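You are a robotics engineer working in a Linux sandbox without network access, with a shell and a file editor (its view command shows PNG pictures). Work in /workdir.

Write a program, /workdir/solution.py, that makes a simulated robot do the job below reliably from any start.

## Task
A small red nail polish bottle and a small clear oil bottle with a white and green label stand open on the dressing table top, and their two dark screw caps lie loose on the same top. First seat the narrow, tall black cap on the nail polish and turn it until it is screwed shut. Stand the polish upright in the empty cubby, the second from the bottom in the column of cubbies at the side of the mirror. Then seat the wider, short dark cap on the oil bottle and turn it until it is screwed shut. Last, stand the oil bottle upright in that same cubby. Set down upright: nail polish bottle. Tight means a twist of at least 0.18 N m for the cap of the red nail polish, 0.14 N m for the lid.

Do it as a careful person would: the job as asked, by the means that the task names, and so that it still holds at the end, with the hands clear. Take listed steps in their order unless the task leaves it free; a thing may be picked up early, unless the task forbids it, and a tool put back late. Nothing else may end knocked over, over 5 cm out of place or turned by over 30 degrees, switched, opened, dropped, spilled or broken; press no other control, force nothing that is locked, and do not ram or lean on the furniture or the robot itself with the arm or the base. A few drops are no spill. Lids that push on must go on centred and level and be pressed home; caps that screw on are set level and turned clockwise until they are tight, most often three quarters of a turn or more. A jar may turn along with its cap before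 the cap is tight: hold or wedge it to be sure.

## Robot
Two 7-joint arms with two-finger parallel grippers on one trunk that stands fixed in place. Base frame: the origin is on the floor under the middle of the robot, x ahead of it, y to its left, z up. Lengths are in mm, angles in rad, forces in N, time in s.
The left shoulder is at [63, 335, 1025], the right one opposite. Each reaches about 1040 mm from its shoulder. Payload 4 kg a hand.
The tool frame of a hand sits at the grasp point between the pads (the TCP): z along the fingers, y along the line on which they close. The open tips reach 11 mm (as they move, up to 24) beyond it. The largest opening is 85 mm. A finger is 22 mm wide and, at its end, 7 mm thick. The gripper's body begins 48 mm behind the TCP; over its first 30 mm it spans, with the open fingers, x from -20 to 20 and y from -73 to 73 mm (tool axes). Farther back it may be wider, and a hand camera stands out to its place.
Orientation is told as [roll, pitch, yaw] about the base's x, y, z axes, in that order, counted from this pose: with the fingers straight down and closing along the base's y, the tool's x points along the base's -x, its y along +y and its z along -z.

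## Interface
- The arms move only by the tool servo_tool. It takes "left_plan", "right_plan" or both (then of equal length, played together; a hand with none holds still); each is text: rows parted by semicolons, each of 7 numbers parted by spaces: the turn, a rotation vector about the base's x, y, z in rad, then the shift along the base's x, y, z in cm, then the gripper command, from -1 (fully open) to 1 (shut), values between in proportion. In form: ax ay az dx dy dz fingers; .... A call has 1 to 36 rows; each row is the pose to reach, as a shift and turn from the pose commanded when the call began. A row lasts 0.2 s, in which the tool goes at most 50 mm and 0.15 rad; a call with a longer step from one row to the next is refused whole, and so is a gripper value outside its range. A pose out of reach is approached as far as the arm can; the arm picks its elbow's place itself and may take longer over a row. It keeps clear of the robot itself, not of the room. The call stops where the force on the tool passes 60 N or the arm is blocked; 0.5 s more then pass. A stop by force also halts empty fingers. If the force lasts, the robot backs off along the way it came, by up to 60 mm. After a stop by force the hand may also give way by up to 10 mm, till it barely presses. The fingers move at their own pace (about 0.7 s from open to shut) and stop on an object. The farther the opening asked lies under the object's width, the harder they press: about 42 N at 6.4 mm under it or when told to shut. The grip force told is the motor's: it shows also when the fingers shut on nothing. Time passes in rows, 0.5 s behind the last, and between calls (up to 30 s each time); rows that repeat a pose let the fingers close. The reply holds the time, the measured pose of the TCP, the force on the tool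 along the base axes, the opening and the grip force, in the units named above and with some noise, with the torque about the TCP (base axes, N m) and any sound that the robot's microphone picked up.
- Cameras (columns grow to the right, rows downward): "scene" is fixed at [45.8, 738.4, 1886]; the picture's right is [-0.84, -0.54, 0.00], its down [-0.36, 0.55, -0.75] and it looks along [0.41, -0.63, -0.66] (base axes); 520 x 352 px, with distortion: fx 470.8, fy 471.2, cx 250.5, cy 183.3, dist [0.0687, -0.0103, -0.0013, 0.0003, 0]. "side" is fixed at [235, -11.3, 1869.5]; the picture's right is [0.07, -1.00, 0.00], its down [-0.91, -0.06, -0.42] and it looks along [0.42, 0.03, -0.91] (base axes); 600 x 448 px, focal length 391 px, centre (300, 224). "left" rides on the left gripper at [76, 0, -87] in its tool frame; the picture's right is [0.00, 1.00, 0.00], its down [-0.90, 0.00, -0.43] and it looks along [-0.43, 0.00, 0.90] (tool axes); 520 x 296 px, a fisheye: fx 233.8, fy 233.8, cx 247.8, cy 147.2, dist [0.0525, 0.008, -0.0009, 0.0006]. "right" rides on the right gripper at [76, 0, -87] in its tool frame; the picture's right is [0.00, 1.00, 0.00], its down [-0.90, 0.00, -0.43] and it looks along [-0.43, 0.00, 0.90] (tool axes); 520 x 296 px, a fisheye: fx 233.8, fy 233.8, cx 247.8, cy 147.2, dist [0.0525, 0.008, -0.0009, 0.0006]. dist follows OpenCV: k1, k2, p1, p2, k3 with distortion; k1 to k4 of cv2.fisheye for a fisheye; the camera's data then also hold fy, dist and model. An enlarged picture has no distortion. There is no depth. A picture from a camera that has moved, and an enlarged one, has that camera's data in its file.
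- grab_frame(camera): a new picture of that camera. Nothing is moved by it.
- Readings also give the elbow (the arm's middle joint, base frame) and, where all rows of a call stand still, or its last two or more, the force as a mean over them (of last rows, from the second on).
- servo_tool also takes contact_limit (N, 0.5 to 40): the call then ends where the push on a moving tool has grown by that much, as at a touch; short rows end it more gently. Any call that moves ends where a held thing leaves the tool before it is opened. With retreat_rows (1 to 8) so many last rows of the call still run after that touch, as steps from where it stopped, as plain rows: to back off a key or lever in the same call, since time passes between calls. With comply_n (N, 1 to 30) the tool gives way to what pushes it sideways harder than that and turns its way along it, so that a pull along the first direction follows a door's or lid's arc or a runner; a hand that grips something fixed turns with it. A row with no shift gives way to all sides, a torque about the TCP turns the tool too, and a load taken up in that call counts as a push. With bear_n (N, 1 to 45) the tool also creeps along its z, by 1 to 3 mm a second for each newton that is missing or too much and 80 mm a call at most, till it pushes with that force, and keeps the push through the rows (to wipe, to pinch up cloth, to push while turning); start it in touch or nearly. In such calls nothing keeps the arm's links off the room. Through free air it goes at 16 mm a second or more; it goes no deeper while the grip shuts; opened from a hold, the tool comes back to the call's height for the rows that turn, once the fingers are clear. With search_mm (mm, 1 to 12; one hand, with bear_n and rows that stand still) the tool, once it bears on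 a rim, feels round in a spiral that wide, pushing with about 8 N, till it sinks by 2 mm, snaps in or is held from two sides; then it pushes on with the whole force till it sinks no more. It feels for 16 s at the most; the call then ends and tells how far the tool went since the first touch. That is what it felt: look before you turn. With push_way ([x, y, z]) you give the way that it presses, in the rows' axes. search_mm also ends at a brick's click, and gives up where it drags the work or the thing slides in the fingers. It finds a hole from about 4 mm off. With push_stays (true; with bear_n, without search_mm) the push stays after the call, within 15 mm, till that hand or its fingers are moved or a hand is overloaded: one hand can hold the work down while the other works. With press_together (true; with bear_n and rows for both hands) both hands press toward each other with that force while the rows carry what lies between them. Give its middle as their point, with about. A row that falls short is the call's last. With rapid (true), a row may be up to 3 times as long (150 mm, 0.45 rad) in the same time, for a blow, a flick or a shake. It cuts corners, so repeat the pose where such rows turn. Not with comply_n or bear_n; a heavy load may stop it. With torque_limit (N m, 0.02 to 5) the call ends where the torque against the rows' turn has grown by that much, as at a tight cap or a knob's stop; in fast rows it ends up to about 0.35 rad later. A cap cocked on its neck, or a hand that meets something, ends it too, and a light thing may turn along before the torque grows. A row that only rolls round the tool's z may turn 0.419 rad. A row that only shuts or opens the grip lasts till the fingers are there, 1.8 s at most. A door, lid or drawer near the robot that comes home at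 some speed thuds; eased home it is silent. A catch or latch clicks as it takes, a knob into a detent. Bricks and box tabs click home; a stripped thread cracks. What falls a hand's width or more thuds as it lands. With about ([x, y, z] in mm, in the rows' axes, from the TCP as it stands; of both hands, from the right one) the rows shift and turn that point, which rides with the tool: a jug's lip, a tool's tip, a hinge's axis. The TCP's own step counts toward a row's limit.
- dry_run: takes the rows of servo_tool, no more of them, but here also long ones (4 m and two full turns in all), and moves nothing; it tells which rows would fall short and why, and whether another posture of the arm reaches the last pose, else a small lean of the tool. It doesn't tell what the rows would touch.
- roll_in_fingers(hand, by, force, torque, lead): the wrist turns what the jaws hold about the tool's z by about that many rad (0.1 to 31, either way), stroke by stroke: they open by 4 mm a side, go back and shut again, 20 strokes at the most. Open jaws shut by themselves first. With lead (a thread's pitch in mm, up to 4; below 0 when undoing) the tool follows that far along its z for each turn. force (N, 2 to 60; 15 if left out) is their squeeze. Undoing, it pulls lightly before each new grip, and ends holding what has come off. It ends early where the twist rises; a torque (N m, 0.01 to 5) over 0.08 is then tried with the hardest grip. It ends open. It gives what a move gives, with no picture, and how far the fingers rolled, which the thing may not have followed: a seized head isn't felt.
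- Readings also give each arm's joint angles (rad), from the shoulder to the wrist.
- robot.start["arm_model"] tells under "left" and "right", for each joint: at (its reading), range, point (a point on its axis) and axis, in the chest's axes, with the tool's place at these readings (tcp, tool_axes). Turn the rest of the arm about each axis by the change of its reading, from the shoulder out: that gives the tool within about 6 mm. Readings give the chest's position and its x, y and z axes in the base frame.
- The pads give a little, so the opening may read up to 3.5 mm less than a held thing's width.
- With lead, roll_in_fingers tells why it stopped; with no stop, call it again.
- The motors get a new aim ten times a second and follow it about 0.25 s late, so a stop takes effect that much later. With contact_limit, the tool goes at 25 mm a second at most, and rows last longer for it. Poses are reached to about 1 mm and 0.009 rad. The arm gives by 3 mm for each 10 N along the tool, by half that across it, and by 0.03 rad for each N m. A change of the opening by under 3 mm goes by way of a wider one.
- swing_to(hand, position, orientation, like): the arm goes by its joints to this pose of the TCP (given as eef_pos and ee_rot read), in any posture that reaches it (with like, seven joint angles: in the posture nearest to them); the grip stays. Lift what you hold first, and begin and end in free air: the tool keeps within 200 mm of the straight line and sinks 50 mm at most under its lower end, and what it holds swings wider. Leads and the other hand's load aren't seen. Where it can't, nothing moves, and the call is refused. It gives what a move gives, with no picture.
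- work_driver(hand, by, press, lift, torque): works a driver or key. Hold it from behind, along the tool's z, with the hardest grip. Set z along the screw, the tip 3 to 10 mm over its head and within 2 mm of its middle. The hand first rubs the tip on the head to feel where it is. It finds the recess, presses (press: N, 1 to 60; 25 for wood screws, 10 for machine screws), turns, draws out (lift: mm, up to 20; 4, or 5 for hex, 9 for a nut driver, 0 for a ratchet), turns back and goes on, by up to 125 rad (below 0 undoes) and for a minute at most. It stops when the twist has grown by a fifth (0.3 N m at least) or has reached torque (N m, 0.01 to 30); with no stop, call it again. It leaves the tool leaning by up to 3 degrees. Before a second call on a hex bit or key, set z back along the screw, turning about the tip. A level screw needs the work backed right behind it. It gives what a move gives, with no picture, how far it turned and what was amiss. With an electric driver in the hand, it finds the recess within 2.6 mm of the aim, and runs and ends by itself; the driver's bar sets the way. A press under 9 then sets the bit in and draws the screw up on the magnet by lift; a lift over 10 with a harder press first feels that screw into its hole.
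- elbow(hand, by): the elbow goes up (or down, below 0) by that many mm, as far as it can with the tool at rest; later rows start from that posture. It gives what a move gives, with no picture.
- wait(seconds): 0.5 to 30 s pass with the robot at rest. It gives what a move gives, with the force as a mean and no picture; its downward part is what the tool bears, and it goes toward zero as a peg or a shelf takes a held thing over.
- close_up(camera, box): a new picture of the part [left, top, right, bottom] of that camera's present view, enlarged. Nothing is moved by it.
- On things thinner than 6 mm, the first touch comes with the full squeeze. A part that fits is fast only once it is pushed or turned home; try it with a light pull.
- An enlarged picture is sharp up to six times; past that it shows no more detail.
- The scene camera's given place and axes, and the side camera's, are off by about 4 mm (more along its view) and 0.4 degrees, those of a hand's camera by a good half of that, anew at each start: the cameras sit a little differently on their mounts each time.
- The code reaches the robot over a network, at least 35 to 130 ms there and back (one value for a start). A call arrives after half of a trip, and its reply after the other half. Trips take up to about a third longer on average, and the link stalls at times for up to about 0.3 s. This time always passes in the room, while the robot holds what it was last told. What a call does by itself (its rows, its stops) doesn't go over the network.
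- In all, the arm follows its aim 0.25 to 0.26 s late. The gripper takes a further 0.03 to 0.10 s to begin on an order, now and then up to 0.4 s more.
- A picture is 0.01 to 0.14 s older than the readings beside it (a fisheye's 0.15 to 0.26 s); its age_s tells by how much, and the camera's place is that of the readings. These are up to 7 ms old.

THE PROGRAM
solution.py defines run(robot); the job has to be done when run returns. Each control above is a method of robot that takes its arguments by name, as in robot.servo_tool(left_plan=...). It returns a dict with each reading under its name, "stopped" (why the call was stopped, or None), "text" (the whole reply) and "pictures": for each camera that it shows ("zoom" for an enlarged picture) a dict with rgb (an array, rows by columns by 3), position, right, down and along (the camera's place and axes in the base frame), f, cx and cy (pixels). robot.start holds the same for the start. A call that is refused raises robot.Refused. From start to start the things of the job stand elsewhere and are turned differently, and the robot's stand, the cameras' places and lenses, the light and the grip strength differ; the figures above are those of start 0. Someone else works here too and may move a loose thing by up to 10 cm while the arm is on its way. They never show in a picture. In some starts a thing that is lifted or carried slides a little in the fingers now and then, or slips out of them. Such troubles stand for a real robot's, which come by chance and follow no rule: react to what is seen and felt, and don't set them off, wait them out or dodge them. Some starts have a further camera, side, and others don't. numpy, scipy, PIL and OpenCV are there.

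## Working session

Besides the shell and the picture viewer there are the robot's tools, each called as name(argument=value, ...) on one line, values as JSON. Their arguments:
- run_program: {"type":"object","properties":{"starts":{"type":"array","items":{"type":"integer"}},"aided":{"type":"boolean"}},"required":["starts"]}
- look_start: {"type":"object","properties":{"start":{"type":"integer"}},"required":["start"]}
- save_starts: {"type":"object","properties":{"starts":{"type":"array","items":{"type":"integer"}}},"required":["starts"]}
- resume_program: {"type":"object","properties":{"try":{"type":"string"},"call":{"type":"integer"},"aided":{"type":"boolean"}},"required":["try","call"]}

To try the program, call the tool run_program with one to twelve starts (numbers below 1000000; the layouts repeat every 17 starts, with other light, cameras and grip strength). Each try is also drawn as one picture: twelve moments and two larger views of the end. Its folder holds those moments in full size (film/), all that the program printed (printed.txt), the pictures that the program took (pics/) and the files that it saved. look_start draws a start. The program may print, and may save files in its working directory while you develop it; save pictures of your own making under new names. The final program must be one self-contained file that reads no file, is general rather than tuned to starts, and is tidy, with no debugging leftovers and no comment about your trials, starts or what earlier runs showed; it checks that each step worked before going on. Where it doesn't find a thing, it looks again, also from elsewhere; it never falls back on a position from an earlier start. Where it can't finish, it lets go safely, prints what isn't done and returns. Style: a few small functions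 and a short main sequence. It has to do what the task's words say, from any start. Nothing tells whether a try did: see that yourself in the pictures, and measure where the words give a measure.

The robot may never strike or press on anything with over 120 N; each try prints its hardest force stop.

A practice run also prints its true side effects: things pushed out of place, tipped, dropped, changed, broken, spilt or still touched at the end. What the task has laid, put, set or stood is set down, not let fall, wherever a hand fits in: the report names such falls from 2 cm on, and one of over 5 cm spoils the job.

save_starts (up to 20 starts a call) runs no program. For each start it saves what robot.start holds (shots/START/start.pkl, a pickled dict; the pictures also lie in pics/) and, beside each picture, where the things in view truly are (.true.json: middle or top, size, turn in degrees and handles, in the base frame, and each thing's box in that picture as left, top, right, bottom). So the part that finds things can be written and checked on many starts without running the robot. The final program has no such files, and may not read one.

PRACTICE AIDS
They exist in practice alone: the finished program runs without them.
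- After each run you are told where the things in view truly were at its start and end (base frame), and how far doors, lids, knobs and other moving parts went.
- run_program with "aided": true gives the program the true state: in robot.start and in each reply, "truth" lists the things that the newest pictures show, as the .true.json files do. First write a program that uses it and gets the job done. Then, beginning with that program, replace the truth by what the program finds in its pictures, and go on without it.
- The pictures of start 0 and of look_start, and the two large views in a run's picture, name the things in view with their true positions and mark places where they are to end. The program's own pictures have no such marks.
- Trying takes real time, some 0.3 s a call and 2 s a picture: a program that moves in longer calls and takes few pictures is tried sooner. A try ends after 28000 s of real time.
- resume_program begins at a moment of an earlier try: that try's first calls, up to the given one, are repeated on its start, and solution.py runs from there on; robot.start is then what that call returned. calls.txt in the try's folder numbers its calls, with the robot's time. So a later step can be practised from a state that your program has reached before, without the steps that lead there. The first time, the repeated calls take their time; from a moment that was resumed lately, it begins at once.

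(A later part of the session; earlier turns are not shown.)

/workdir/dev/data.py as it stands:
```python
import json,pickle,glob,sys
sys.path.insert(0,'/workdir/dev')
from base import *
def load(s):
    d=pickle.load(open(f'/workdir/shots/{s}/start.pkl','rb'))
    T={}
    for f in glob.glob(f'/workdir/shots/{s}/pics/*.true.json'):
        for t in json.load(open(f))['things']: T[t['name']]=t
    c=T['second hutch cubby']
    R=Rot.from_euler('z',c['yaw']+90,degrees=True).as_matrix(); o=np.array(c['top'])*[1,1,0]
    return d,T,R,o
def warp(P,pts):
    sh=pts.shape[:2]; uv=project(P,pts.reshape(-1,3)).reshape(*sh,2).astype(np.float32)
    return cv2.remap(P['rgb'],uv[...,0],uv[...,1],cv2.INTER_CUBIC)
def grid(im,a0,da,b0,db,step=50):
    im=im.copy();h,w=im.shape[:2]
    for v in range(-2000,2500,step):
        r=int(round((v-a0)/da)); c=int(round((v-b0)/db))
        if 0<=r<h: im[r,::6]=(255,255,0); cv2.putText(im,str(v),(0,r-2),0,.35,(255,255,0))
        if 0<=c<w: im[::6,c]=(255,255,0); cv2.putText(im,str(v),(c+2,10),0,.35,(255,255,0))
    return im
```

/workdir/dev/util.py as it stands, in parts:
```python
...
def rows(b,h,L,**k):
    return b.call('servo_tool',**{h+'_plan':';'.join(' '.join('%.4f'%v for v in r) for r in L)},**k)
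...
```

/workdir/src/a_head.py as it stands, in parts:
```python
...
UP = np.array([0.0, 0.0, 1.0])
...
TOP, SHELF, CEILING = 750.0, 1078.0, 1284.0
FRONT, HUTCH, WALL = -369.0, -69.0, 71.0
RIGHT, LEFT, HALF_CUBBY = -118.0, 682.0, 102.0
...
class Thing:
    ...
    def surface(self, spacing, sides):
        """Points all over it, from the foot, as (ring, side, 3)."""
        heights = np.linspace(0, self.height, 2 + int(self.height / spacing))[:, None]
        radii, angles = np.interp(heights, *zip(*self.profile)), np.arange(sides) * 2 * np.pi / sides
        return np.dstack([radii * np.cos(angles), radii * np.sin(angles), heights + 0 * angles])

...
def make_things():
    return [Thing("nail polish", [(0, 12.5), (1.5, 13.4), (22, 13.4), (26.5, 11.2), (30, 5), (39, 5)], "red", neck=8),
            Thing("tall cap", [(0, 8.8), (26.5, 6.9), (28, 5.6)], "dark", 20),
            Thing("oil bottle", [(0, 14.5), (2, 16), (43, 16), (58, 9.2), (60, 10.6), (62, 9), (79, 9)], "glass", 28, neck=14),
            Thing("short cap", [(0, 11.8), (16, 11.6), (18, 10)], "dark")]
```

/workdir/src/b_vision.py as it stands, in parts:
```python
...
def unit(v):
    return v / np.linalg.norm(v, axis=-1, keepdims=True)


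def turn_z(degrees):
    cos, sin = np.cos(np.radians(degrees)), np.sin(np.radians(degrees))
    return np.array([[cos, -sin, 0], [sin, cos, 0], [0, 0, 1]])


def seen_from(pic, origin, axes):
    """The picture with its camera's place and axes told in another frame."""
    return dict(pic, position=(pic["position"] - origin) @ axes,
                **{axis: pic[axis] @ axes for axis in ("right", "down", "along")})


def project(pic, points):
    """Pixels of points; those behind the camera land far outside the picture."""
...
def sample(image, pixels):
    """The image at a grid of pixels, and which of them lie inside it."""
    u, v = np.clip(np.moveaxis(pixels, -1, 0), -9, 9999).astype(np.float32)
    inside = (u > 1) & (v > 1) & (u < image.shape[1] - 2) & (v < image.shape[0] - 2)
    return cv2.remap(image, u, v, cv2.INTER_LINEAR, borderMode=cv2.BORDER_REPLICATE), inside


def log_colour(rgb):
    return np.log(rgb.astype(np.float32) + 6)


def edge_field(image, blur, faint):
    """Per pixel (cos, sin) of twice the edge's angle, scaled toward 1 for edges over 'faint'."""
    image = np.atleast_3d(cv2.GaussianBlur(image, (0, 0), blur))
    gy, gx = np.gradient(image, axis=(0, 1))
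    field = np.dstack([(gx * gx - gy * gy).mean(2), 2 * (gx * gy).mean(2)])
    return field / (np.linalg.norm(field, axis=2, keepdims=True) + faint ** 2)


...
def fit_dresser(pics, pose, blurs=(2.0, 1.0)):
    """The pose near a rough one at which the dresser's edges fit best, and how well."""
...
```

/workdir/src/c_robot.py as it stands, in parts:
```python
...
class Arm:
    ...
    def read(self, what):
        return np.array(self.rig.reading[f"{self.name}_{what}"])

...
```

run_program(starts=[14,15,16,17,18,21,23,24,27,42,59,76], aided=true)

```text
start 14: the program ran to its end; ended at 44 s after 15 calls; force stops 0; side effects: none; picture: runs/014_start14/film.png
truly, at the start (base frame, mm): nail polish bottle middle [725.0, 248.0, 769.0], turned 151.0 degrees; second hutch cubby top [734.0, -212.0, 1078.0], turned -135.0 degrees; oil dropper bottle middle [608.0, 103.0, 790.0], turned 37.0 degrees; hair spray can middle [707.0, -269.0, 1377.0], turned -135.0 degrees; lid middle [707.0, -269.0, 1444.0], turned -135.0 degrees
truly, at the end (base frame, mm): nail polish bottle middle [725.0, 248.0, 769.0], turned 151.0 degrees; second hutch cubby top [734.0, -212.0, 1078.0], turned -135.0 degrees; oil dropper bottle middle [608.0, 103.0, 790.0], turned 37.0 degrees
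0.4095279990951671 [ 730.3212334  -210.41083222  -45.2415418 ]
left parked 9.9 [-0.211 -0.293  0.012  1.946  0.002  1.445  0.026]
right parked 18.6 [-0.194 -0.29   0.023  1.944  0.005  1.447  0.016]
left [ 0.41  0.07  0.    1.65 -0.18  1.05 -2.54] [ 0.403  0.066  0.007  1.651 -0.187  1.054 -2.525] 26.8 [-418.90348832   30.4710192  1114.7       ]
right [ 0.03 -0.27  0.    1.88 -0.44  0.69 -1.14] [-0.007 -0.264 -0.003  1.876 -0.473  0.705 -1.091] 39.4 [-147.15513645 -188.71979552 1228.8       ]

start 15: the program ran to its end; ended at 41 s after 17 calls; force stops 0; side effects: none; picture: runs/014_start15/film.png
truly, at the start (base frame, mm): nail polish bottle middle [704.0, 95.0, 769.0], turned 92.0 degrees; second hutch cubby top [805.0, -212.0, 1078.0], turned -135.0 degrees; oil dropper bottle middle [825.0, 134.0, 790.0], turned -20.0 degrees
truly, at the end (base frame, mm): nail polish bottle middle [704.0, 95.0, 769.0], turned 92.0 degrees; second hutch cubby top [805.0, -212.0, 1078.0], turned -135.0 degrees; oil dropper bottle middle [825.0, 134.0, 790.0], turned -20.0 degrees
0.42003416242454916 [ 802.93154441 -210.64493166  -44.40749252]
left parked 9.8 [-0.209 -0.291  0.009  1.944  0.003  1.447  0.019]
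right parked 18.4 [-0.176 -0.293  0.038  1.946  0.007  1.445  0.012]
left [-0.55  0.45  0.    1.65 -1.1   1.14  1.76] [-0.562  0.457 -0.014  1.637 -1.082  1.14   1.747] 25.0 [-544.8347348   294.37105292 1068.1       ]
right [ 0.68 -0.26  0.    1.87  0.36  1.13 -1.27] [ 0.606 -0.264 -0.024  1.873  0.332  1.11  -1.215] 36.2 [-305.17473071 -292.84527216 1152.4       ]

start 16: the program ran to its end; ended at 36 s after 16 calls; force stops 0; side effects: none; picture: runs/014_start16/film.png
truly, at the start (base frame, mm): nail polish bottle middle [491.0, 18.0, 769.0], turned -48.0 degrees; second hutch cubby top [734.0, -212.0, 1078.0], turned -135.0 degrees; oil dropper bottle middle [559.0, 32.0, 790.0], turned -154.0 degrees; hair spray can middle [707.0, -269.0, 1377.0], turned -135.0 degrees; lid middle [707.0, -269.0, 1444.0], turned -135.0 degrees
truly, at the end (base frame, mm): nail polish bottle middle [491.0, 18.0, 769.0], turned -48.0 degrees; second hutch cubby top [734.0, -212.0, 1078.0], turned -135.0 degrees; oil dropper bottle middle [559.0, 32.0, 790.0], turned -154.0 degrees
0.40789839548690343 [ 740.24845277 -211.18746673  -44.21589111]
left parked 9.6 [-0.208 -0.29   0.009  1.944  0.005  1.445  0.017]
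right parked 17.6 [-0.19  -0.291  0.024  1.946  0.005  1.445  0.01 ]
left [ 0.36 -0.2   0.    2.22 -0.47  0.5   0.64] [ 3.180e-01 -1.990e-01 -2.000e-03  2.217e+00 -5.110e-01  5.150e-01
  7.030e-01] 22.1 [-484.46121722   13.87115651 1065.5       ]
right [ 0.03 -0.27  0.    1.88 -0.44  0.69 -1.14] [ 0.012 -0.26   0.012  1.874 -0.464  0.707 -1.098] 30.9 [-158.02291116 -192.2822629  1228.6       ]

start 17: the program ran to its end; ended at 44 s after 18 calls; force stops 0; side effects: none; picture: runs/014_start17/film.png
truly, at the start (base frame, mm): nail polish bottle middle [531.0, 66.0, 769.0], turned -34.0 degrees; second hutch cubby top [819.0, -81.0, 1078.0], turned -90.0 degrees; oil dropper bottle middle [475.0, 166.0, 790.0], turned -129.0 degrees
truly, at the end (base frame, mm): nail polish bottle middle [531.0, 66.0, 769.0], turned -34.0 degrees; second hutch cubby top [819.0, -81.0, 1078.0], turned -90.0 degrees; oil dropper bottle middle [475.0, 166.0, 790.0], turned -129.0 degrees
truly, parts that move: water spray pump slides from 0 (shut) to 5 (open) mm: -0 at the start, -0 to -0 on the way, -0 at the end
0.501691324944414 [ 8.13752401e+02 -8.23461563e+01  1.48647451e-01]
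left parked 9.9 [-0.192 -0.286  0.023  1.943  0.007  1.447  0.014]
right parked 18.4 [-0.197 -0.29   0.016  1.943  0.007  1.449  0.012]
left [ 0.78 -0.01  0.    1.68  0.24  1.28  2.12] [ 0.524 -0.003 -0.227  1.679  0.236  1.269  2.15 ] 26.2 [-436.80728556  210.68011137 1116.9       ]
right [-0.9  -0.44  0.    2.27 -0.92  1.51  1.25] [-0.881 -0.422  0.016  2.271 -0.916  1.496  1.255] 38.5 [-499.50046775 -172.05852649 1137.3       ]

start 18: the program ran to its end; ended at 42 s after 17 calls; force stops 0; side effects: none; picture: runs/014_start18/film.png
truly, at the start (base frame, mm): nail polish bottle middle [877.0, 109.0, 769.0], turned 105.0 degrees; second hutch cubby top [805.0, -212.0, 1078.0], turned -135.0 degrees; oil dropper bottle middle [818.0, -83.0, 790.0], turned -3.0 degrees
truly, at the end (base frame, mm): nail polish bottle middle [877.0, 109.0, 769.0], turned 105.0 degrees; second hutch cubby top [805.0, -212.0, 1078.0], turned -135.0 degrees; oil dropper bottle middle [818.0, -83.0, 790.0], turned -3.0 degrees
0.34033646650143745 [ 791.72572157 -210.23496264  -46.01970788]
left parked 10.4 [-0.199 -0.291  0.021  1.946  0.003  1.445  0.019]
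right parked 18.7 [-0.185 -0.29   0.028  1.944  0.009  1.447  0.01 ]
left [-0.55  0.45  0.    1.65 -1.1   1.14  1.76] [-0.564  0.461 -0.01   1.634 -1.084  1.147  1.752] 25.4 [-545.26396021  287.54536012 1068.7       ]
right [ 0.68 -0.26  0.    1.87  0.36  1.13 -1.27] [ 0.621 -0.262 -0.016  1.869  0.339  1.119 -1.227] 36.9 [-288.7408609 -293.3951786 1152.6      ]

start 21: the program ran to its end; ended at 36 s after 16 calls; force stops 0; side effects: none; picture: runs/014_start21/film.png
truly, at the start (base frame, mm): nail polish bottle middle [816.0, 57.0, 769.0], turned -131.0 degrees; second hutch cubby top [734.0, -212.0, 1078.0], turned -135.0 degrees; oil dropper bottle middle [574.0, -141.0, 790.0], turned -148.0 degrees; hair spray can middle [707.0, -269.0, 1377.0], turned -135.0 degrees; lid middle [707.0, -269.0, 1444.0], turned -135.0 degrees
truly, at the end (base frame, mm): nail polish bottle middle [816.0, 57.0, 769.0], turned -131.0 degrees; second hutch cubby top [734.0, -212.0, 1078.0], turned -135.0 degrees; oil dropper bottle middle [574.0, -141.0, 790.0], turned -148.0 degrees
0.4632514034389698 [ 734.60848005 -214.71842713  -44.60260491]
left parked 10.0 [-0.175 -0.293  0.033  1.944  0.009  1.447  0.012]
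right parked 18.3 [-0.182 -0.293  0.03   1.944  0.01   1.445  0.01 ]
left [ 0.36 -0.2   0.    2.22 -0.47  0.5   0.64] [ 0.358 -0.199  0.023  2.213 -0.469  0.508  0.653] 22.7 [-483.00266133   17.78244817 1065.9       ]
right [ 0.03 -0.27  0.    1.88 -0.44  0.69 -1.14] [ 0.017 -0.264  0.016  1.88  -0.468  0.702 -1.098] 31.5 [-155.25844882 -187.22316435 1229.1       ]

start 23: the program ran to its end; ended at 37 s after 18 calls; force stops 0; side effects: none; picture: runs/014_start23/film.png
truly, at the start (base frame, mm): nail polish bottle middle [595.0, 102.0, 769.0], turned -144.0 degrees; second hutch cubby top [734.0, -141.0, 1078.0], turned -135.0 degrees; oil dropper bottle middle [537.0, 141.0, 790.0], turned -72.0 degrees; hair spray can middle [707.0, -198.0, 1377.0], turned -135.0 degrees; lid middle [707.0, -198.0, 1444.0], turned -135.0 degrees; hand cream tube middle [709.0, -143.0, 977.0], turned -115.0 degrees
truly, at the end (base frame, mm): nail polish bottle middle [595.0, 102.0, 769.0], turned -144.0 degrees; second hutch cubby top [734.0, -141.0, 1078.0], turned -135.0 degrees; oil dropper bottle middle [537.0, 141.0, 790.0], turned -72.0 degrees
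0.3595756987799994 [ 734.14690887 -141.42270506  -44.40285085]
left parked 11.3 [-0.192 -0.286  0.023  1.941  0.005  1.449  0.014]
right parked 20.0 [-0.173 -0.291  0.035  1.944  0.01   1.447  0.009]
left [ 0.73 -0.22  0.    2.29  0.62  0.48 -0.6 ] [ 0.693 -0.218  0.009  2.285  0.569  0.454 -0.527] 24.6 [-443.66651239  -29.54807122 1052.8       ]
right [ 0.06  0.03  0.    1.21 -0.29  1.53 -0.92] [-0.031  0.044 -0.086  1.196 -0.288  1.534 -0.904] 33.2 [-129.44358504 -236.19804564 1271.7       ]

start 24: the program ran to its end; ended at 46 s after 17 calls; force stops 0; side effects: none; picture: runs/014_start24/film.png
truly, at the start (base frame, mm): nail polish bottle middle [738.0, -76.0, 769.0], turned 168.0 degrees; second hutch cubby top [734.0, -212.0, 1078.0], turned -135.0 degrees; oil dropper bottle middle [604.0, 116.0, 790.0], turned -20.0 degrees; hair spray can middle [707.0, -269.0, 1377.0], turned -135.0 degrees; lid middle [707.0, -269.0, 1444.0], turned -135.0 degrees
truly, at the end (base frame, mm): nail polish bottle middle [738.0, -76.0, 769.0], turned 168.0 degrees; second hutch cubby top [734.0, -212.0, 1078.0], turned -135.0 degrees; oil dropper bottle middle [604.0, 116.0, 790.0], turned -20.0 degrees
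0.48575515710506484 [ 729.56918651 -208.76266542  -44.79706826]
left parked 9.9 [-0.19  -0.295  0.024  1.948  0.007  1.445  0.012]
right parked 18.6 [-0.206 -0.29   0.014  1.944  0.003  1.447  0.021]
left [ 0.41  0.07  0.    1.65 -0.18  1.05 -2.54] [ 0.384  0.066 -0.012  1.649 -0.187  1.054 -2.52 ] 26.8 [-417.1004735    33.22198639 1115.5       ]
right [-0.86 -0.36  0.    2.14 -1.28  1.52  0.1 ] [-0.871 -0.349  0.     2.129 -1.274  1.527  0.11 ] 40.4 [-205.99275045 -276.32119197 1263.2       ]

start 27: the program ran to its end; ended at 50 s after 18 calls; force stops 0; side effects: none; picture: runs/014_start27/film.png
truly, at the start (base frame, mm): nail polish bottle middle [902.0, 204.0, 769.0], turned 34.0 degrees; second hutch cubby top [805.0, -141.0, 1078.0], turned -135.0 degrees; oil dropper bottle middle [521.0, 62.0, 790.0], turned -179.0 degrees
truly, at the end (base frame, mm): nail polish bottle middle [902.0, 204.0, 769.0], turned 34.0 degrees; second hutch cubby top [805.0, -141.0, 1078.0], turned -135.0 degrees; oil dropper bottle middle [521.0, 62.0, 790.0], turned -179.0 degrees
0.37328112527976753 [ 804.81052142 -138.29512142  -45.30857917]
left parked 10.1 [-0.211 -0.293  0.01   1.946  0.005  1.445  0.024]
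right parked 18.2 [-0.182 -0.291  0.031  1.946  0.01   1.447  0.009]
left [-0.92  0.4   0.    2.01 -1.17  1.32  2.15] [-0.911  0.414  0.016  1.995 -1.166  1.339  2.155] 26.1 [-630.49888637  176.13040106 1042.6       ]
right [ 0.44 -0.05  0.    1.76  0.22  0.5  -2.1 ] [ 0.274 -0.049 -0.134  1.752  0.155  0.497 -2.023] 42.1 [-173.1189707 -168.3178719 1223.6      ]

start 42: the program ran to its end; ended at 39 s after 19 calls; force stops 0; side effects: none; picture: runs/014_start42/film.png
truly, at the start (base frame, mm): nail polish bottle middle [447.0, -366.0, 769.0], turned -50.0 degrees; second hutch cubby top [522.0, -636.0, 1078.0], turned -135.0 degrees; oil dropper bottle middle [517.0, -281.0, 790.0], turned 177.0 degrees; lotion cap middle [542.0, -559.0, 1024.0], turned -95.0 degrees; hair spray can middle [495.0, -693.0, 1377.0], turned -135.0 degrees; shampoo cap middle [612.0, -518.0, 1048.0], turned -75.0 degrees; body lotion bottle middle [542.0, -559.0, 965.0], turned -95.0 degrees; lid middle [495.0, -693.0, 1444.0], turned -135.0 degrees; hand cream tube middle [497.0, -638.0, 977.0], turned -115.0 degrees
truly, at the end (base frame, mm): nail polish bottle middle [447.0, -366.0, 769.0], turned -50.0 degrees; second hutch cubby top [522.0, -636.0, 1078.0], turned -135.0 degrees; oil dropper bottle middle [517.0, -281.0, 790.0], turned 177.0 degrees; lid middle [318.0, -431.0, 759.0], turned -135.0 degrees; lotion cap middle [542.0, -559.0, 1024.0], turned -95.0 degrees; body lotion bottle middle [542.0, -559.0, 965.0], turned -95.0 degrees; hand cream tube middle [497.0, -638.0, 977.0], turned -115.0 degrees; shampoo cap middle [612.0, -518.0, 1048.0], turned -75.0 degrees; perfume cap middle [605.0, -472.0, 928.0], turned -135.0 degrees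; tube cap middle [497.0, -638.0, 913.0], turned -115.0 degrees; shampoo bottle middle [612.0, -518.0, 975.0], turned -75.0 degrees; miniature perfume bottle middle [605.0, -472.0, 916.0], turned -135.0 degrees; cap of the red nail polish middle [481.0, -254.0, 764.0], turned -135.0 degrees; blue lid middle [630.0, -470.0, 925.0], turned -135.0 degrees; water spray pump middle [668.0, -467.0, 1045.0], slid to -0.0 (shut 0.0, open 5.0); eye gel pot middle [630.0, -470.0, 916.0], turned -135.0 degrees
truly, parts that move: water spray pump slides from 0 (shut) to 5 (open) mm: -0 at the start, -0 to -0 on the way, -0 at the end; white roller drum turns from 0 (shut) to 360 (open) degrees: -1.6 at the start, -1.6 to -1.6 on the way, -1.6 at the end
0.4156010010336877 [ 522.34558278 -636.69469816  -44.93968172]
left parked 10.0 [-0.183 -0.288  0.023  1.944  0.007  1.443  0.005]
right parked 18.9 [-0.209 -0.312  0.007  1.957  0.     1.457  0.019]
left [ 0.81 -0.08  0.    1.9   0.3   0.52 -0.19] [ 0.826 -0.077  0.033  1.901  0.281  0.52  -0.164] 23.3 [-514.03251807  395.56594598 1154.7       ]
right [0.77 0.01 0.   1.91 0.5  1.02 1.46] [ 0.579  0.002 -0.197  1.916  0.501  1.03   1.443] 33.6 [-414.47924997  254.18112781 1065.3       ]

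start 59: the program ran to its end; ended at 40 s after 20 calls; force stops 0; side effects: none; picture: runs/014_start59/film.png
truly, at the start (base frame, mm): nail polish bottle middle [447.0, -366.0, 769.0], turned -50.0 degrees; second hutch cubby top [522.0, -636.0, 1078.0], turned -135.0 degrees; oil dropper bottle middle [517.0, -281.0, 790.0], turned 177.0 degrees; lotion cap middle [542.0, -559.0, 1024.0], turned -95.0 degrees; hair spray can middle [495.0, -693.0, 1377.0], turned -135.0 degrees; shampoo cap middle [612.0, -518.0, 1048.0], turned -75.0 degrees; body lotion bottle middle [542.0, -559.0, 965.0], turned -95.0 degrees; lid middle [495.0, -693.0, 1444.0], turned -135.0 degrees; hand cream tube middle [497.0, -638.0, 977.0], turned -115.0 degrees
truly, at the end (base frame, mm): nail polish bottle middle [447.0, -366.0, 769.0], turned -50.0 degrees; second hutch cubby top [522.0, -636.0, 1078.0], turned -135.0 degrees; oil dropper bottle middle [517.0, -281.0, 790.0], turned 177.0 degrees; lid middle [318.0, -431.0, 759.0], turned -135.0 degrees; lotion cap middle [542.0, -559.0, 1024.0], turned -95.0 degrees; body lotion bottle middle [542.0, -559.0, 965.0], turned -95.0 degrees; hand cream tube middle [497.0, -638.0, 977.0], turned -115.0 degrees; shampoo cap middle [612.0, -518.0, 1048.0], turned -75.0 degrees; perfume cap middle [605.0, -472.0, 928.0], turned -135.0 degrees; tube cap middle [497.0, -638.0, 913.0], turned -115.0 degrees; shampoo bottle middle [612.0, -518.0, 975.0], turned -75.0 degrees; miniature perfume bottle middle [605.0, -472.0, 916.0], turned -135.0 degrees; cap of the red nail polish middle [481.0, -254.0, 764.0], turned -135.0 degrees; blue lid middle [630.0, -470.0, 925.0], turned -135.0 degrees; water spray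 pump middle [668.0, -467.0, 1045.0], slid to -0.0 (shut 0.0, open 5.0); eye gel pot middle [630.0, -470.0, 916.0], turned -135.0 degrees
truly, parts that move: water spray pump slides from 0 (shut) to 5 (open) mm: -0 at the start, -0 to -0 on the way, -0 at the end; white roller drum turns from 0 (shut) to 360 (open) degrees: -1.6 at the start, -1.6 to -1.6 on the way, -1.6 at the end
0.34723288535368274 [ 523.52283193 -636.44830841  -44.01400965]
left parked 11.3 [-0.18  -0.286  0.007  1.943  0.007  1.447 -0.016]
right parked 20.2 [-0.22  -0.309  0.     1.957  0.     1.456  0.021]
left [ 0.81 -0.08  0.    1.9   0.3   0.52 -0.19] [ 0.784 -0.063 -0.012  1.887  0.278  0.522 -0.161] 24.7 [-503.63040463  400.05657871 1155.        ]
right [0.77 0.01 0.   1.91 0.5  1.02 1.46] [ 0.571  0.002 -0.201  1.913  0.496  1.031  1.457] 35.0 [-410.00685274  259.69037718 1065.6       ]

start 76: the program ran to its end; ended at 41 s after 20 calls; force stops 0; side effects: none; picture: runs/014_start76/film.png
truly, at the start (base frame, mm): nail polish bottle middle [447.0, -366.0, 769.0], turned -50.0 degrees; second hutch cubby top [522.0, -636.0, 1078.0], turned -135.0 degrees; oil dropper bottle middle [517.0, -281.0, 790.0], turned 177.0 degrees; lotion cap middle [542.0, -559.0, 1024.0], turned -95.0 degrees; hair spray can middle [495.0, -693.0, 1377.0], turned -135.0 degrees; shampoo cap middle [612.0, -518.0, 1048.0], turned -75.0 degrees; body lotion bottle middle [542.0, -559.0, 965.0], turned -95.0 degrees; lid middle [495.0, -693.0, 1444.0], turned -135.0 degrees; hand cream tube middle [496.0, -638.0, 977.0], turned -115.0 degrees
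truly, at the end (base frame, mm): nail polish bottle middle [447.0, -366.0, 769.0], turned -50.0 degrees; second hutch cubby top [522.0, -636.0, 1078.0], turned -135.0 degrees; oil dropper bottle middle [517.0, -281.0, 790.0], turned 177.0 degrees; lid middle [318.0, -431.0, 759.0], turned -135.0 degrees; lotion cap middle [542.0, -559.0, 1024.0], turned -95.0 degrees; body lotion bottle middle [542.0, -559.0, 965.0], turned -95.0 degrees; hand cream tube middle [496.0, -638.0, 977.0], turned -115.0 degrees; shampoo cap middle [612.0, -518.0, 1048.0], turned -75.0 degrees; perfume cap middle [605.0, -472.0, 928.0], turned -135.0 degrees; tube cap middle [496.0, -638.0, 913.0], turned -115.0 degrees; shampoo bottle middle [612.0, -518.0, 975.0], turned -75.0 degrees; miniature perfume bottle middle [605.0, -472.0, 916.0], turned -135.0 degrees; cap of the red nail polish middle [481.0, -255.0, 764.0], turned -135.0 degrees; blue lid middle [630.0, -471.0, 925.0], turned -135.0 degrees; water spray pump middle [668.0, -467.0, 1045.0], slid to -0.0 (shut 0.0, open 5.0); eye gel pot middle [630.0, -471.0, 916.0], turned -135.0 degrees
truly, parts that move: water spray pump slides from 0 (shut) to 5 (open) mm: -0 at the start, -0 to -0 on the way, -0 at the end; white roller drum turns from 0 (shut) to 360 (open) degrees: -1.6 at the start, -1.6 to -1.6 on the way, -1.6 at the end
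0.3737940547202881 [ 527.81399858 -624.64968345  -45.17394041]
left parked 11.9 [-0.183 -0.291  0.005  1.944  0.005  1.443 -0.01 ]
right parked 20.7 [-0.202 -0.312  0.01   1.957  0.002  1.456  0.009]
left [ 0.81 -0.08  0.    1.9   0.3   0.52 -0.19] [ 0.74  -0.063 -0.049  1.885  0.253  0.52  -0.14 ] 25.2 [-506.42354164  378.27661347 1154.9       ]
right [0.77 0.01 0.   1.91 0.5  1.02 1.46] [ 0.602  0.003 -0.171  1.913  0.494  1.03   1.456] 35.6 [-411.04158486  240.89185332 1065.4       ]
```

```bash
cd /workdir; cat > dev/sv.py <<'E'
import sys,time,glob,pickle; sys.path.insert(0,'/workdir/dev')
from data import load
import os
exec(''.join(open(f).read() for f in sorted(glob.glob('/workdir/src/*.py'))))
SETS=sorted(glob.glob('/workdir/runs/01[234]_start*/survey.pkl'),key=lambda f:int(f.split('start')[1].split('/')[0]))
def get(f):
    s=int(f.split('start')[1].split('/')[0]); D=pickle.load(open(f,'rb')); d,T,R,o=load(s%17)
    p=D['pose']; A=turn_z(p[2]); O=np.array([*p[:2],0])
    base=[[seen_from(P,-O@A,A.T) for P in V] for V in D['views']]
    true=[[seen_from(P,o,R) for P in V] for V in base]
    f3=lambda c:(np.array(c)-o)@R*[1,1,0]+UP*TOP
    feet=[f3(T['nail polish bottle']['centre']),np.array([-299,241,TOP]),f3(T['oil dropper bottle']['centre']),np.array([-289,1,TOP])]
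    return s,D,base,true,feet,R,o
E
cat > /tmp/t3.py <<'E'
import sys; sys.path.insert(0,'/workdir/dev')
from sv import *
for f in SETS:
    s,D,base,true,feet,R,o=get(f); t0=time.time()
    tp=np.array([o[0],o[1],np.degrees(np.arctan2(R[1,0],R[0,0]))])
    def err(p):
        E=[((turn_z(p[2])@q+[p[0],p[1],0])-o)@R-q for q in np.array([[-69,0,0],[-369,0,0],[-369,400,0]])]
        return np.array(E)[:,:2].round().astype(int).ravel()
    z=[P for V in base for P in V[1:]]
    sc,p=fit_dresser(z,D['pose'],(5,2,1))
    sc2,p2=fit_dresser(z+D['start'],D['pose'],(5,2,1))
    print(s,err(D['pose']),'%.2f'%sc,err(p),'%.2f'%sc2,err(p2),'%.1f'%(time.time()-t0))
E
timeout 550 python3 -u /tmp/t3.py
```

```text
0 [ 0  0  0  0 -1  0] 0.36 [ 2 -1  2 -2  0 -2] 0.44 [ 1 -1  1 -1  0 -1] 1.5
1 [-6 -6 -6 -7 -8 -7] 0.49 [2 1 2 0 0 0] 0.37 [ 2 -1  2 -2  0 -2] 2.0
2 [ 4 -1  4 -1  4 -1] 0.54 [-2 -2 -2 -1 -1 -1] 0.46 [-2 -2 -2 -1 -1 -1] 2.2
3 [ 0 -3  0 -5 -3 -5] 0.46 [0 1 0 1 0 1] 0.42 [ 0  0  0  0 -1  0] 3.0
4 [ 2  0  2 -2  0 -2] 0.49 [ 0 -2  0 -2  0 -2] 0.47 [ 0 -1  0 -1  0 -1] 1.4
5 [-2  0 -2 -1 -3 -1] 0.31 [ 1 -1  1 -1  0 -1] 0.40 [-1  1 -1  1 -1  1] 1.6
6 [-2 -6 -2 -6 -3 -6] 0.41 [ 1 -1  1 -1  1 -1] 0.39 [-1 -5 -1 -4  0 -4] 1.6
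7 [ 0  1  0 -2 -4 -2] 0.33 [ 2 -2  2 -2  2 -2] 0.36 [2 0 2 0 1 0] 2.7
8 [-1  1 -1 -3 -5 -3] 0.46 [-1  1 -1  0 -2  0] 0.45 [-1  1 -1  0 -2  0] 1.6
9 [-5  2 -5  1 -7  1] 0.32 [-4  0 -4 -1 -6 -1] 0.40 [-4  1 -4 -1 -6 -1] 2.2
10 [-2 -3 -2 -4 -3 -4] 0.41 [ 0  0  0 -1 -1 -1] 0.41 [ 0  0  0 -1 -1 -1] 1.5
11 [ 2  3  2 -3 -5 -3] 0.49 [ 2 -6  2 -5  2 -5] 0.40 [ 3 -3  3 -6 -2 -6] 1.8
12 [ 0 -6  0 -7 -1 -7] 0.36 [ 1 -2  1 -1  2 -1] 0.42 [ 2 -8  2 -8  2 -8] 2.2
13 [-2 -5 -2 -7 -4 -7] 0.43 [ 3  0  3 -3  0 -3] 0.37 [ 3 -1  3 -4  0 -4] 2.5
14 [-4 -1 -4  0 -2  0] 0.52 [-3  0 -3  0 -2  0] 0.47 [-3  0 -3  0 -2  0] 2.9
15 [-2 -1 -2 -4 -7 -4] 0.45 [ 2 -4  2 -4  2 -4] 0.38 [ 2 -4  2 -3  2 -3] 2.3
16 [ 4  4  4  0 -2  0] 0.53 [-2  3 -2  2 -3  2] 0.43 [-2  3 -2  2 -3  2] 2.6
17 [-5 -2 -5 -2 -6 -2] 0.36 [-1 -3 -1 -4 -3 -4] 0.44 [-2 -3 -2 -4 -4 -4] 2.4
18 [-11  -7 -11  -2  -3  -2] 0.33 [ 4 -5  4 -6  3 -6] 0.31 [4 3 4 2 3 2] 2.9
21 [ 2 -2  2 -4  0 -4] 0.46 [-2  3 -2  2 -3  2] 0.45 [-2 -1 -2 -2 -2 -2] 2.0
23 [ 0 -1  0 -4 -4 -4] 0.31 [ 0 11  0 11  0 11] 0.31 [1 1 1 0 0 0] 1.7
24 [-5 -1 -5 -2 -7 -2] 0.46 [ 2 -3  2 -3  2 -3] 0.36 [ 2 -3  2 -3  2 -3] 2.1
27 [-2  2 -2  4  0  4] 0.31 [-2  1 -2  1 -2  1] 0.36 [-2  2 -2  2 -2  2] 2.6
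42 [ 1  0  1 -1  0 -1] 0.45 [-2  0 -2  0 -2  0] 0.44 [-2 -1 -2 -1 -2 -1] 1.3
59 [ 1  0  1 -6 -5 -6] 0.31 [-3  0 -3  0 -3  0] 0.32 [ 1  2  1 -1 -3 -1] 1.8
76 [-4 12 -4 13 -3 13] 0.37 [ 2 -2  2 -3  0 -3] 0.37 [ 1 -1  1 -2  0 -2] 2.6
```

```bash
cd /workdir; cat > src/b_vision2.py <<'E'


# ---------------------------------------------------------------- finding the things

def outline(thing, lean, spacing):
    """Points on the outline and the normals there, seen along x with 'lean' mm ahead per mm down."""
    rings = thing.surface(0.7, 72)
    points, flat = rings.reshape(-1, 3), np.array([[1, 0], [0, 1], [lean, 0]])
    outside = (cdist(points @ flat, (rings[:, 0] * UP) @ flat) - rings[:, 0, 0]).min(1)
    points = points[np.argsort(-outside)[:(outside > -0.05).sum()]]
    points = points[np.unique(np.round(points @ flat / [np.hypot(1, lean), 1] / spacing), axis=0, return_index=True)[1]]
    return points, unit(points * [1, 1, 0])


def match(pic, field, thing, feet, spacing):
    """For each foot, how well the outline of the thing standing there lies on edges, and how much of it is in view."""
    rays = feet + UP * thing.height / 2 - pic["position"]
    points, normals = outline(thing, np.median(np.hypot(*rays.T[:2]) / -rays[:, 2]), spacing)
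    ahead = unit(rays * [1, 1, 0])
    frames = np.stack([ahead, np.cross(UP, ahead), UP + 0 * ahead], 1)
    pixels = project(pic, feet[:, None] + points @ frames)
    dx, dy = np.moveaxis(unit(project(pic, feet[:, None] + (points + 0.1 * np.cross(UP, normals)) @ frames) - pixels + 1e-9), -1, 0)
    edges, inside = sample(field, pixels)
    return ((edges[..., 0] * (dy * dy - dx * dx) - edges[..., 1] * 2 * dx * dy) * inside).mean(1), inside.mean(1)
E
cat > /tmp/t4.py <<'E'
import sys; sys.path.insert(0,'/workdir/dev')
from sv import *
things=make_things()
y,x=np.mgrid[RIGHT:LEFT:2.5,FRONT:HUTCH+20:2.5]; G=np.dstack([x,y,0*x+TOP]).reshape(-1,3)
OUT={}
for f in SETS:
    s,D,base,true,feet,R,o=get(f); t0=time.time(); line=''
    M=np.zeros((2,4,len(G))); W=M.copy()
    for vi,V in enumerate(true):
        for P in V[1:]:
            field=edge_field(log_colour(P['rgb']),1.6,0.03)
            ins=sample(field,project(P,G.reshape(*x.shape,3)))[1].ravel()
            for k,t in enumerate(things):
                a,w=match(P,field,t,G[ins],t.height/10)
                M[vi,k,ins]+=a; W[vi,k,ins]+=w
    S=M/np.maximum(W,1)
    for k,t in enumerate(things):
        near=np.linalg.norm(G-feet[k],axis=1)<12
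        for vi in (0,1):
            i=np.argmax(S[vi,k]*near); j=np.argmax(S[vi,k]*~near)
            line+=' %.2f/%.2f%s'%(S[vi,k,i],S[vi,k,j],'!' if S[vi,k,j]>S[vi,k,i] else ' ')
        line+=' |'
    print(s,line,'%.1f'%(time.time()-t0))
E
timeout 550 python3 -u /tmp/t4.py
```

```text
Traceback (most recent call last):
  File "/tmp/t4.py", line 14, in <module>
    a,w=match(P,field,t,G[ins],t.height/10)
        ~~~~~^^^^^^^^^^^^^^^^^^^^^^^^^^^^^^
  File "<string>", line 219, in match
  File "<string>", line 128, in sample
cv2.error: OpenCV(4.12.0) /io/opencv/modules/imgproc/src/imgwarp.cpp:1713: error: (-215:Assertion failed) dst.cols < SHRT_MAX && dst.rows < SHRT_MAX && src.cols < SHRT_MAX && src.rows < SHRT_MAX in function 'remap'
```

```bash
cd /workdir; sed -i 's/LEFT:2.5,FRONT:HUTCH+20:2.5/LEFT:3.,FRONT:HUTCH+20:3./' /tmp/t4.py; timeout 550 python3 -u /tmp/t4.py
```

```text
0  0.64/0.38  0.77/0.49  | 0.57/0.48  0.89/0.65  | 0.55/0.39  0.55/0.45  | 0.58/0.66! 0.61/0.57  | 2.0
1  0.82/0.49  0.75/0.54  | 0.91/0.57  0.93/0.69  | 0.53/0.37  0.70/0.47  | 0.88/0.70  0.53/0.62! | 1.9
2  0.76/0.55  0.70/0.65  | 0.86/0.70  0.95/0.63  | 0.57/0.44  0.53/0.58! | 0.74/0.67  0.70/0.76! | 2.0
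3  0.75/0.52  0.71/0.56  | 0.90/0.55  0.89/0.70  | 0.70/0.45  0.57/0.45  | 0.88/0.63  0.58/0.66! | 1.9
4  0.77/0.58  0.68/0.64  | 0.86/0.70  0.94/0.59  | 0.47/0.40  0.53/0.60! | 0.76/0.73  0.69/0.60  | 2.1
5  0.58/0.52  0.70/0.50  | 0.61/0.58  0.77/0.68  | 0.70/0.32  0.61/0.27  | 0.78/0.62  0.62/0.66! | 1.5
6  0.76/0.54  0.74/0.60  | 0.94/0.73  0.93/0.67  | 0.66/0.47  0.59/0.50  | 0.66/0.80! 0.52/0.67! | 2.0
7  0.84/0.55  0.68/0.60  | 0.89/0.71  0.91/0.63  | 0.67/0.43  0.51/0.63! | 0.67/0.71! 0.70/0.55  | 2.1
8  0.80/0.51  0.64/0.52  | 0.89/0.66  0.78/0.69  | 0.56/0.42  0.65/0.40  | 0.79/0.73  0.70/0.68  | 1.6
9  0.59/0.45  0.75/0.48  | 0.79/0.67  0.93/0.61  | 0.29/0.38! 0.67/0.38  | 0.86/0.55  0.77/0.61  | 1.6
10  0.78/0.58  0.64/0.57  | 0.91/0.64  0.89/0.63  | 0.75/0.41  0.47/0.51! | 0.91/0.64  0.71/0.55  | 1.9
11  0.66/0.46  0.73/0.55  | 0.94/0.59  0.84/0.68  | 0.70/0.33  0.65/0.46  | 0.93/0.64  0.69/0.62  | 1.9
12  0.59/0.48  0.72/0.62  | 0.80/0.68  0.95/0.60  | 0.54/0.36  0.55/0.58! | 0.74/0.55  0.73/0.71  | 1.9
13  0.78/0.47  0.68/0.64  | 0.73/0.52  0.91/0.59  | 0.78/0.40  0.59/0.58  | 0.85/0.66  0.66/0.58  | 1.9
14  0.76/0.54  0.82/0.66  | 0.82/0.69  0.90/0.57  | 0.69/0.46  0.57/0.54  | 0.79/0.63  0.66/0.64  | 2.0
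15  0.80/0.55  0.71/0.56  | 0.93/0.53  0.91/0.63  | 0.69/0.36  0.58/0.47  | 0.92/0.68  0.62/0.64! | 1.9
16  0.72/0.61  0.67/0.63  | 0.88/0.71  0.92/0.61  | 0.60/0.44  0.60/0.58  | 0.70/0.76! 0.75/0.62  | 2.0
17  0.76/0.47  0.74/0.47  | 0.57/0.43  0.88/0.71  | 0.45/0.41  0.38/0.35  | 0.69/0.61  0.65/0.59  | 1.8
18  0.83/0.54  0.70/0.61  | 0.91/0.58  0.91/0.76  | 0.58/0.45  0.73/0.46  | 0.92/0.71  0.61/0.66! | 1.8
21  0.82/0.61  0.71/0.69  | 0.89/0.70  0.92/0.62  | 0.57/0.41  0.57/0.59! | 0.84/0.70  0.70/0.61  | 1.9
23  0.76/0.52  0.75/0.69  | 0.87/0.73  0.93/0.61  | 0.64/0.51  0.44/0.64! | 0.66/0.77! 0.75/0.66  | 1.9
24  0.80/0.57  0.69/0.60  | 0.80/0.66  0.91/0.69  | 0.65/0.50  0.71/0.50  | 0.81/0.72  0.68/0.56  | 2.2
27  0.78/0.52  0.70/0.55  | 0.79/0.59  0.92/0.71  | 0.67/0.37  0.47/0.51! | 0.83/0.65  0.70/0.60  | 1.8
42  0.78/0.55  0.69/0.46  | 0.94/0.65  0.80/0.66  | 0.63/0.41  0.66/0.31  | 0.90/0.70  0.74/0.62  | 1.5
59  0.82/0.49  0.71/0.44  | 0.85/0.65  0.75/0.62  | 0.59/0.42  0.70/0.33  | 0.82/0.75  0.72/0.62  | 1.5
76  0.81/0.47  0.77/0.46  | 0.91/0.66  0.76/0.56  | 0.62/0.44  0.58/0.34  | 0.85/0.72  0.75/0.62  | 1.5
```

```bash
cd /workdir; cat > /tmp/t5.py <<'E'
import sys; sys.path.insert(0,'/workdir/dev')
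from sv import *
things=make_things(); rows=[]
for f in SETS[::2]:
    s,D,base,true,feet,R,o=get(f); row=[]
    for V in true:
      for k,t in enumerate(things):
        P=min(V[1:],key=lambda P:np.linalg.norm(project(P,feet[k]+UP*t.height/2)-260))
        tint=log_colour(P['rgb'])-log_colour(cv2.medianBlur(P['rgb'],91))
        c=project(P,feet[k]+UP*t.height/2); r=P['f']/np.linalg.norm(feet[k]-P['position'])*t.height*.5+12
        cut=lambda im:cv2.resize(cv2.getRectSubPix(im.astype(np.float32),(int(2*r),int(2*r)),tuple(map(float,c))),(62,62))
        g=lambda a:np.dstack([a]*3)
        row.append(np.hstack([cut(P['rgb'])*1.5,g(cut(128+128*tint[...,1])),g(cut(128+400*(tint[...,0]-tint[...,1])))]))
    rows.append(np.hstack(row))
cv2.imwrite('/tmp/m.png',np.clip(np.vstack(rows),0,255)[...,::-1].astype(np.uint8))
E
timeout 550 python3 -u /tmp/t5.py
```

```text
(no output)
```

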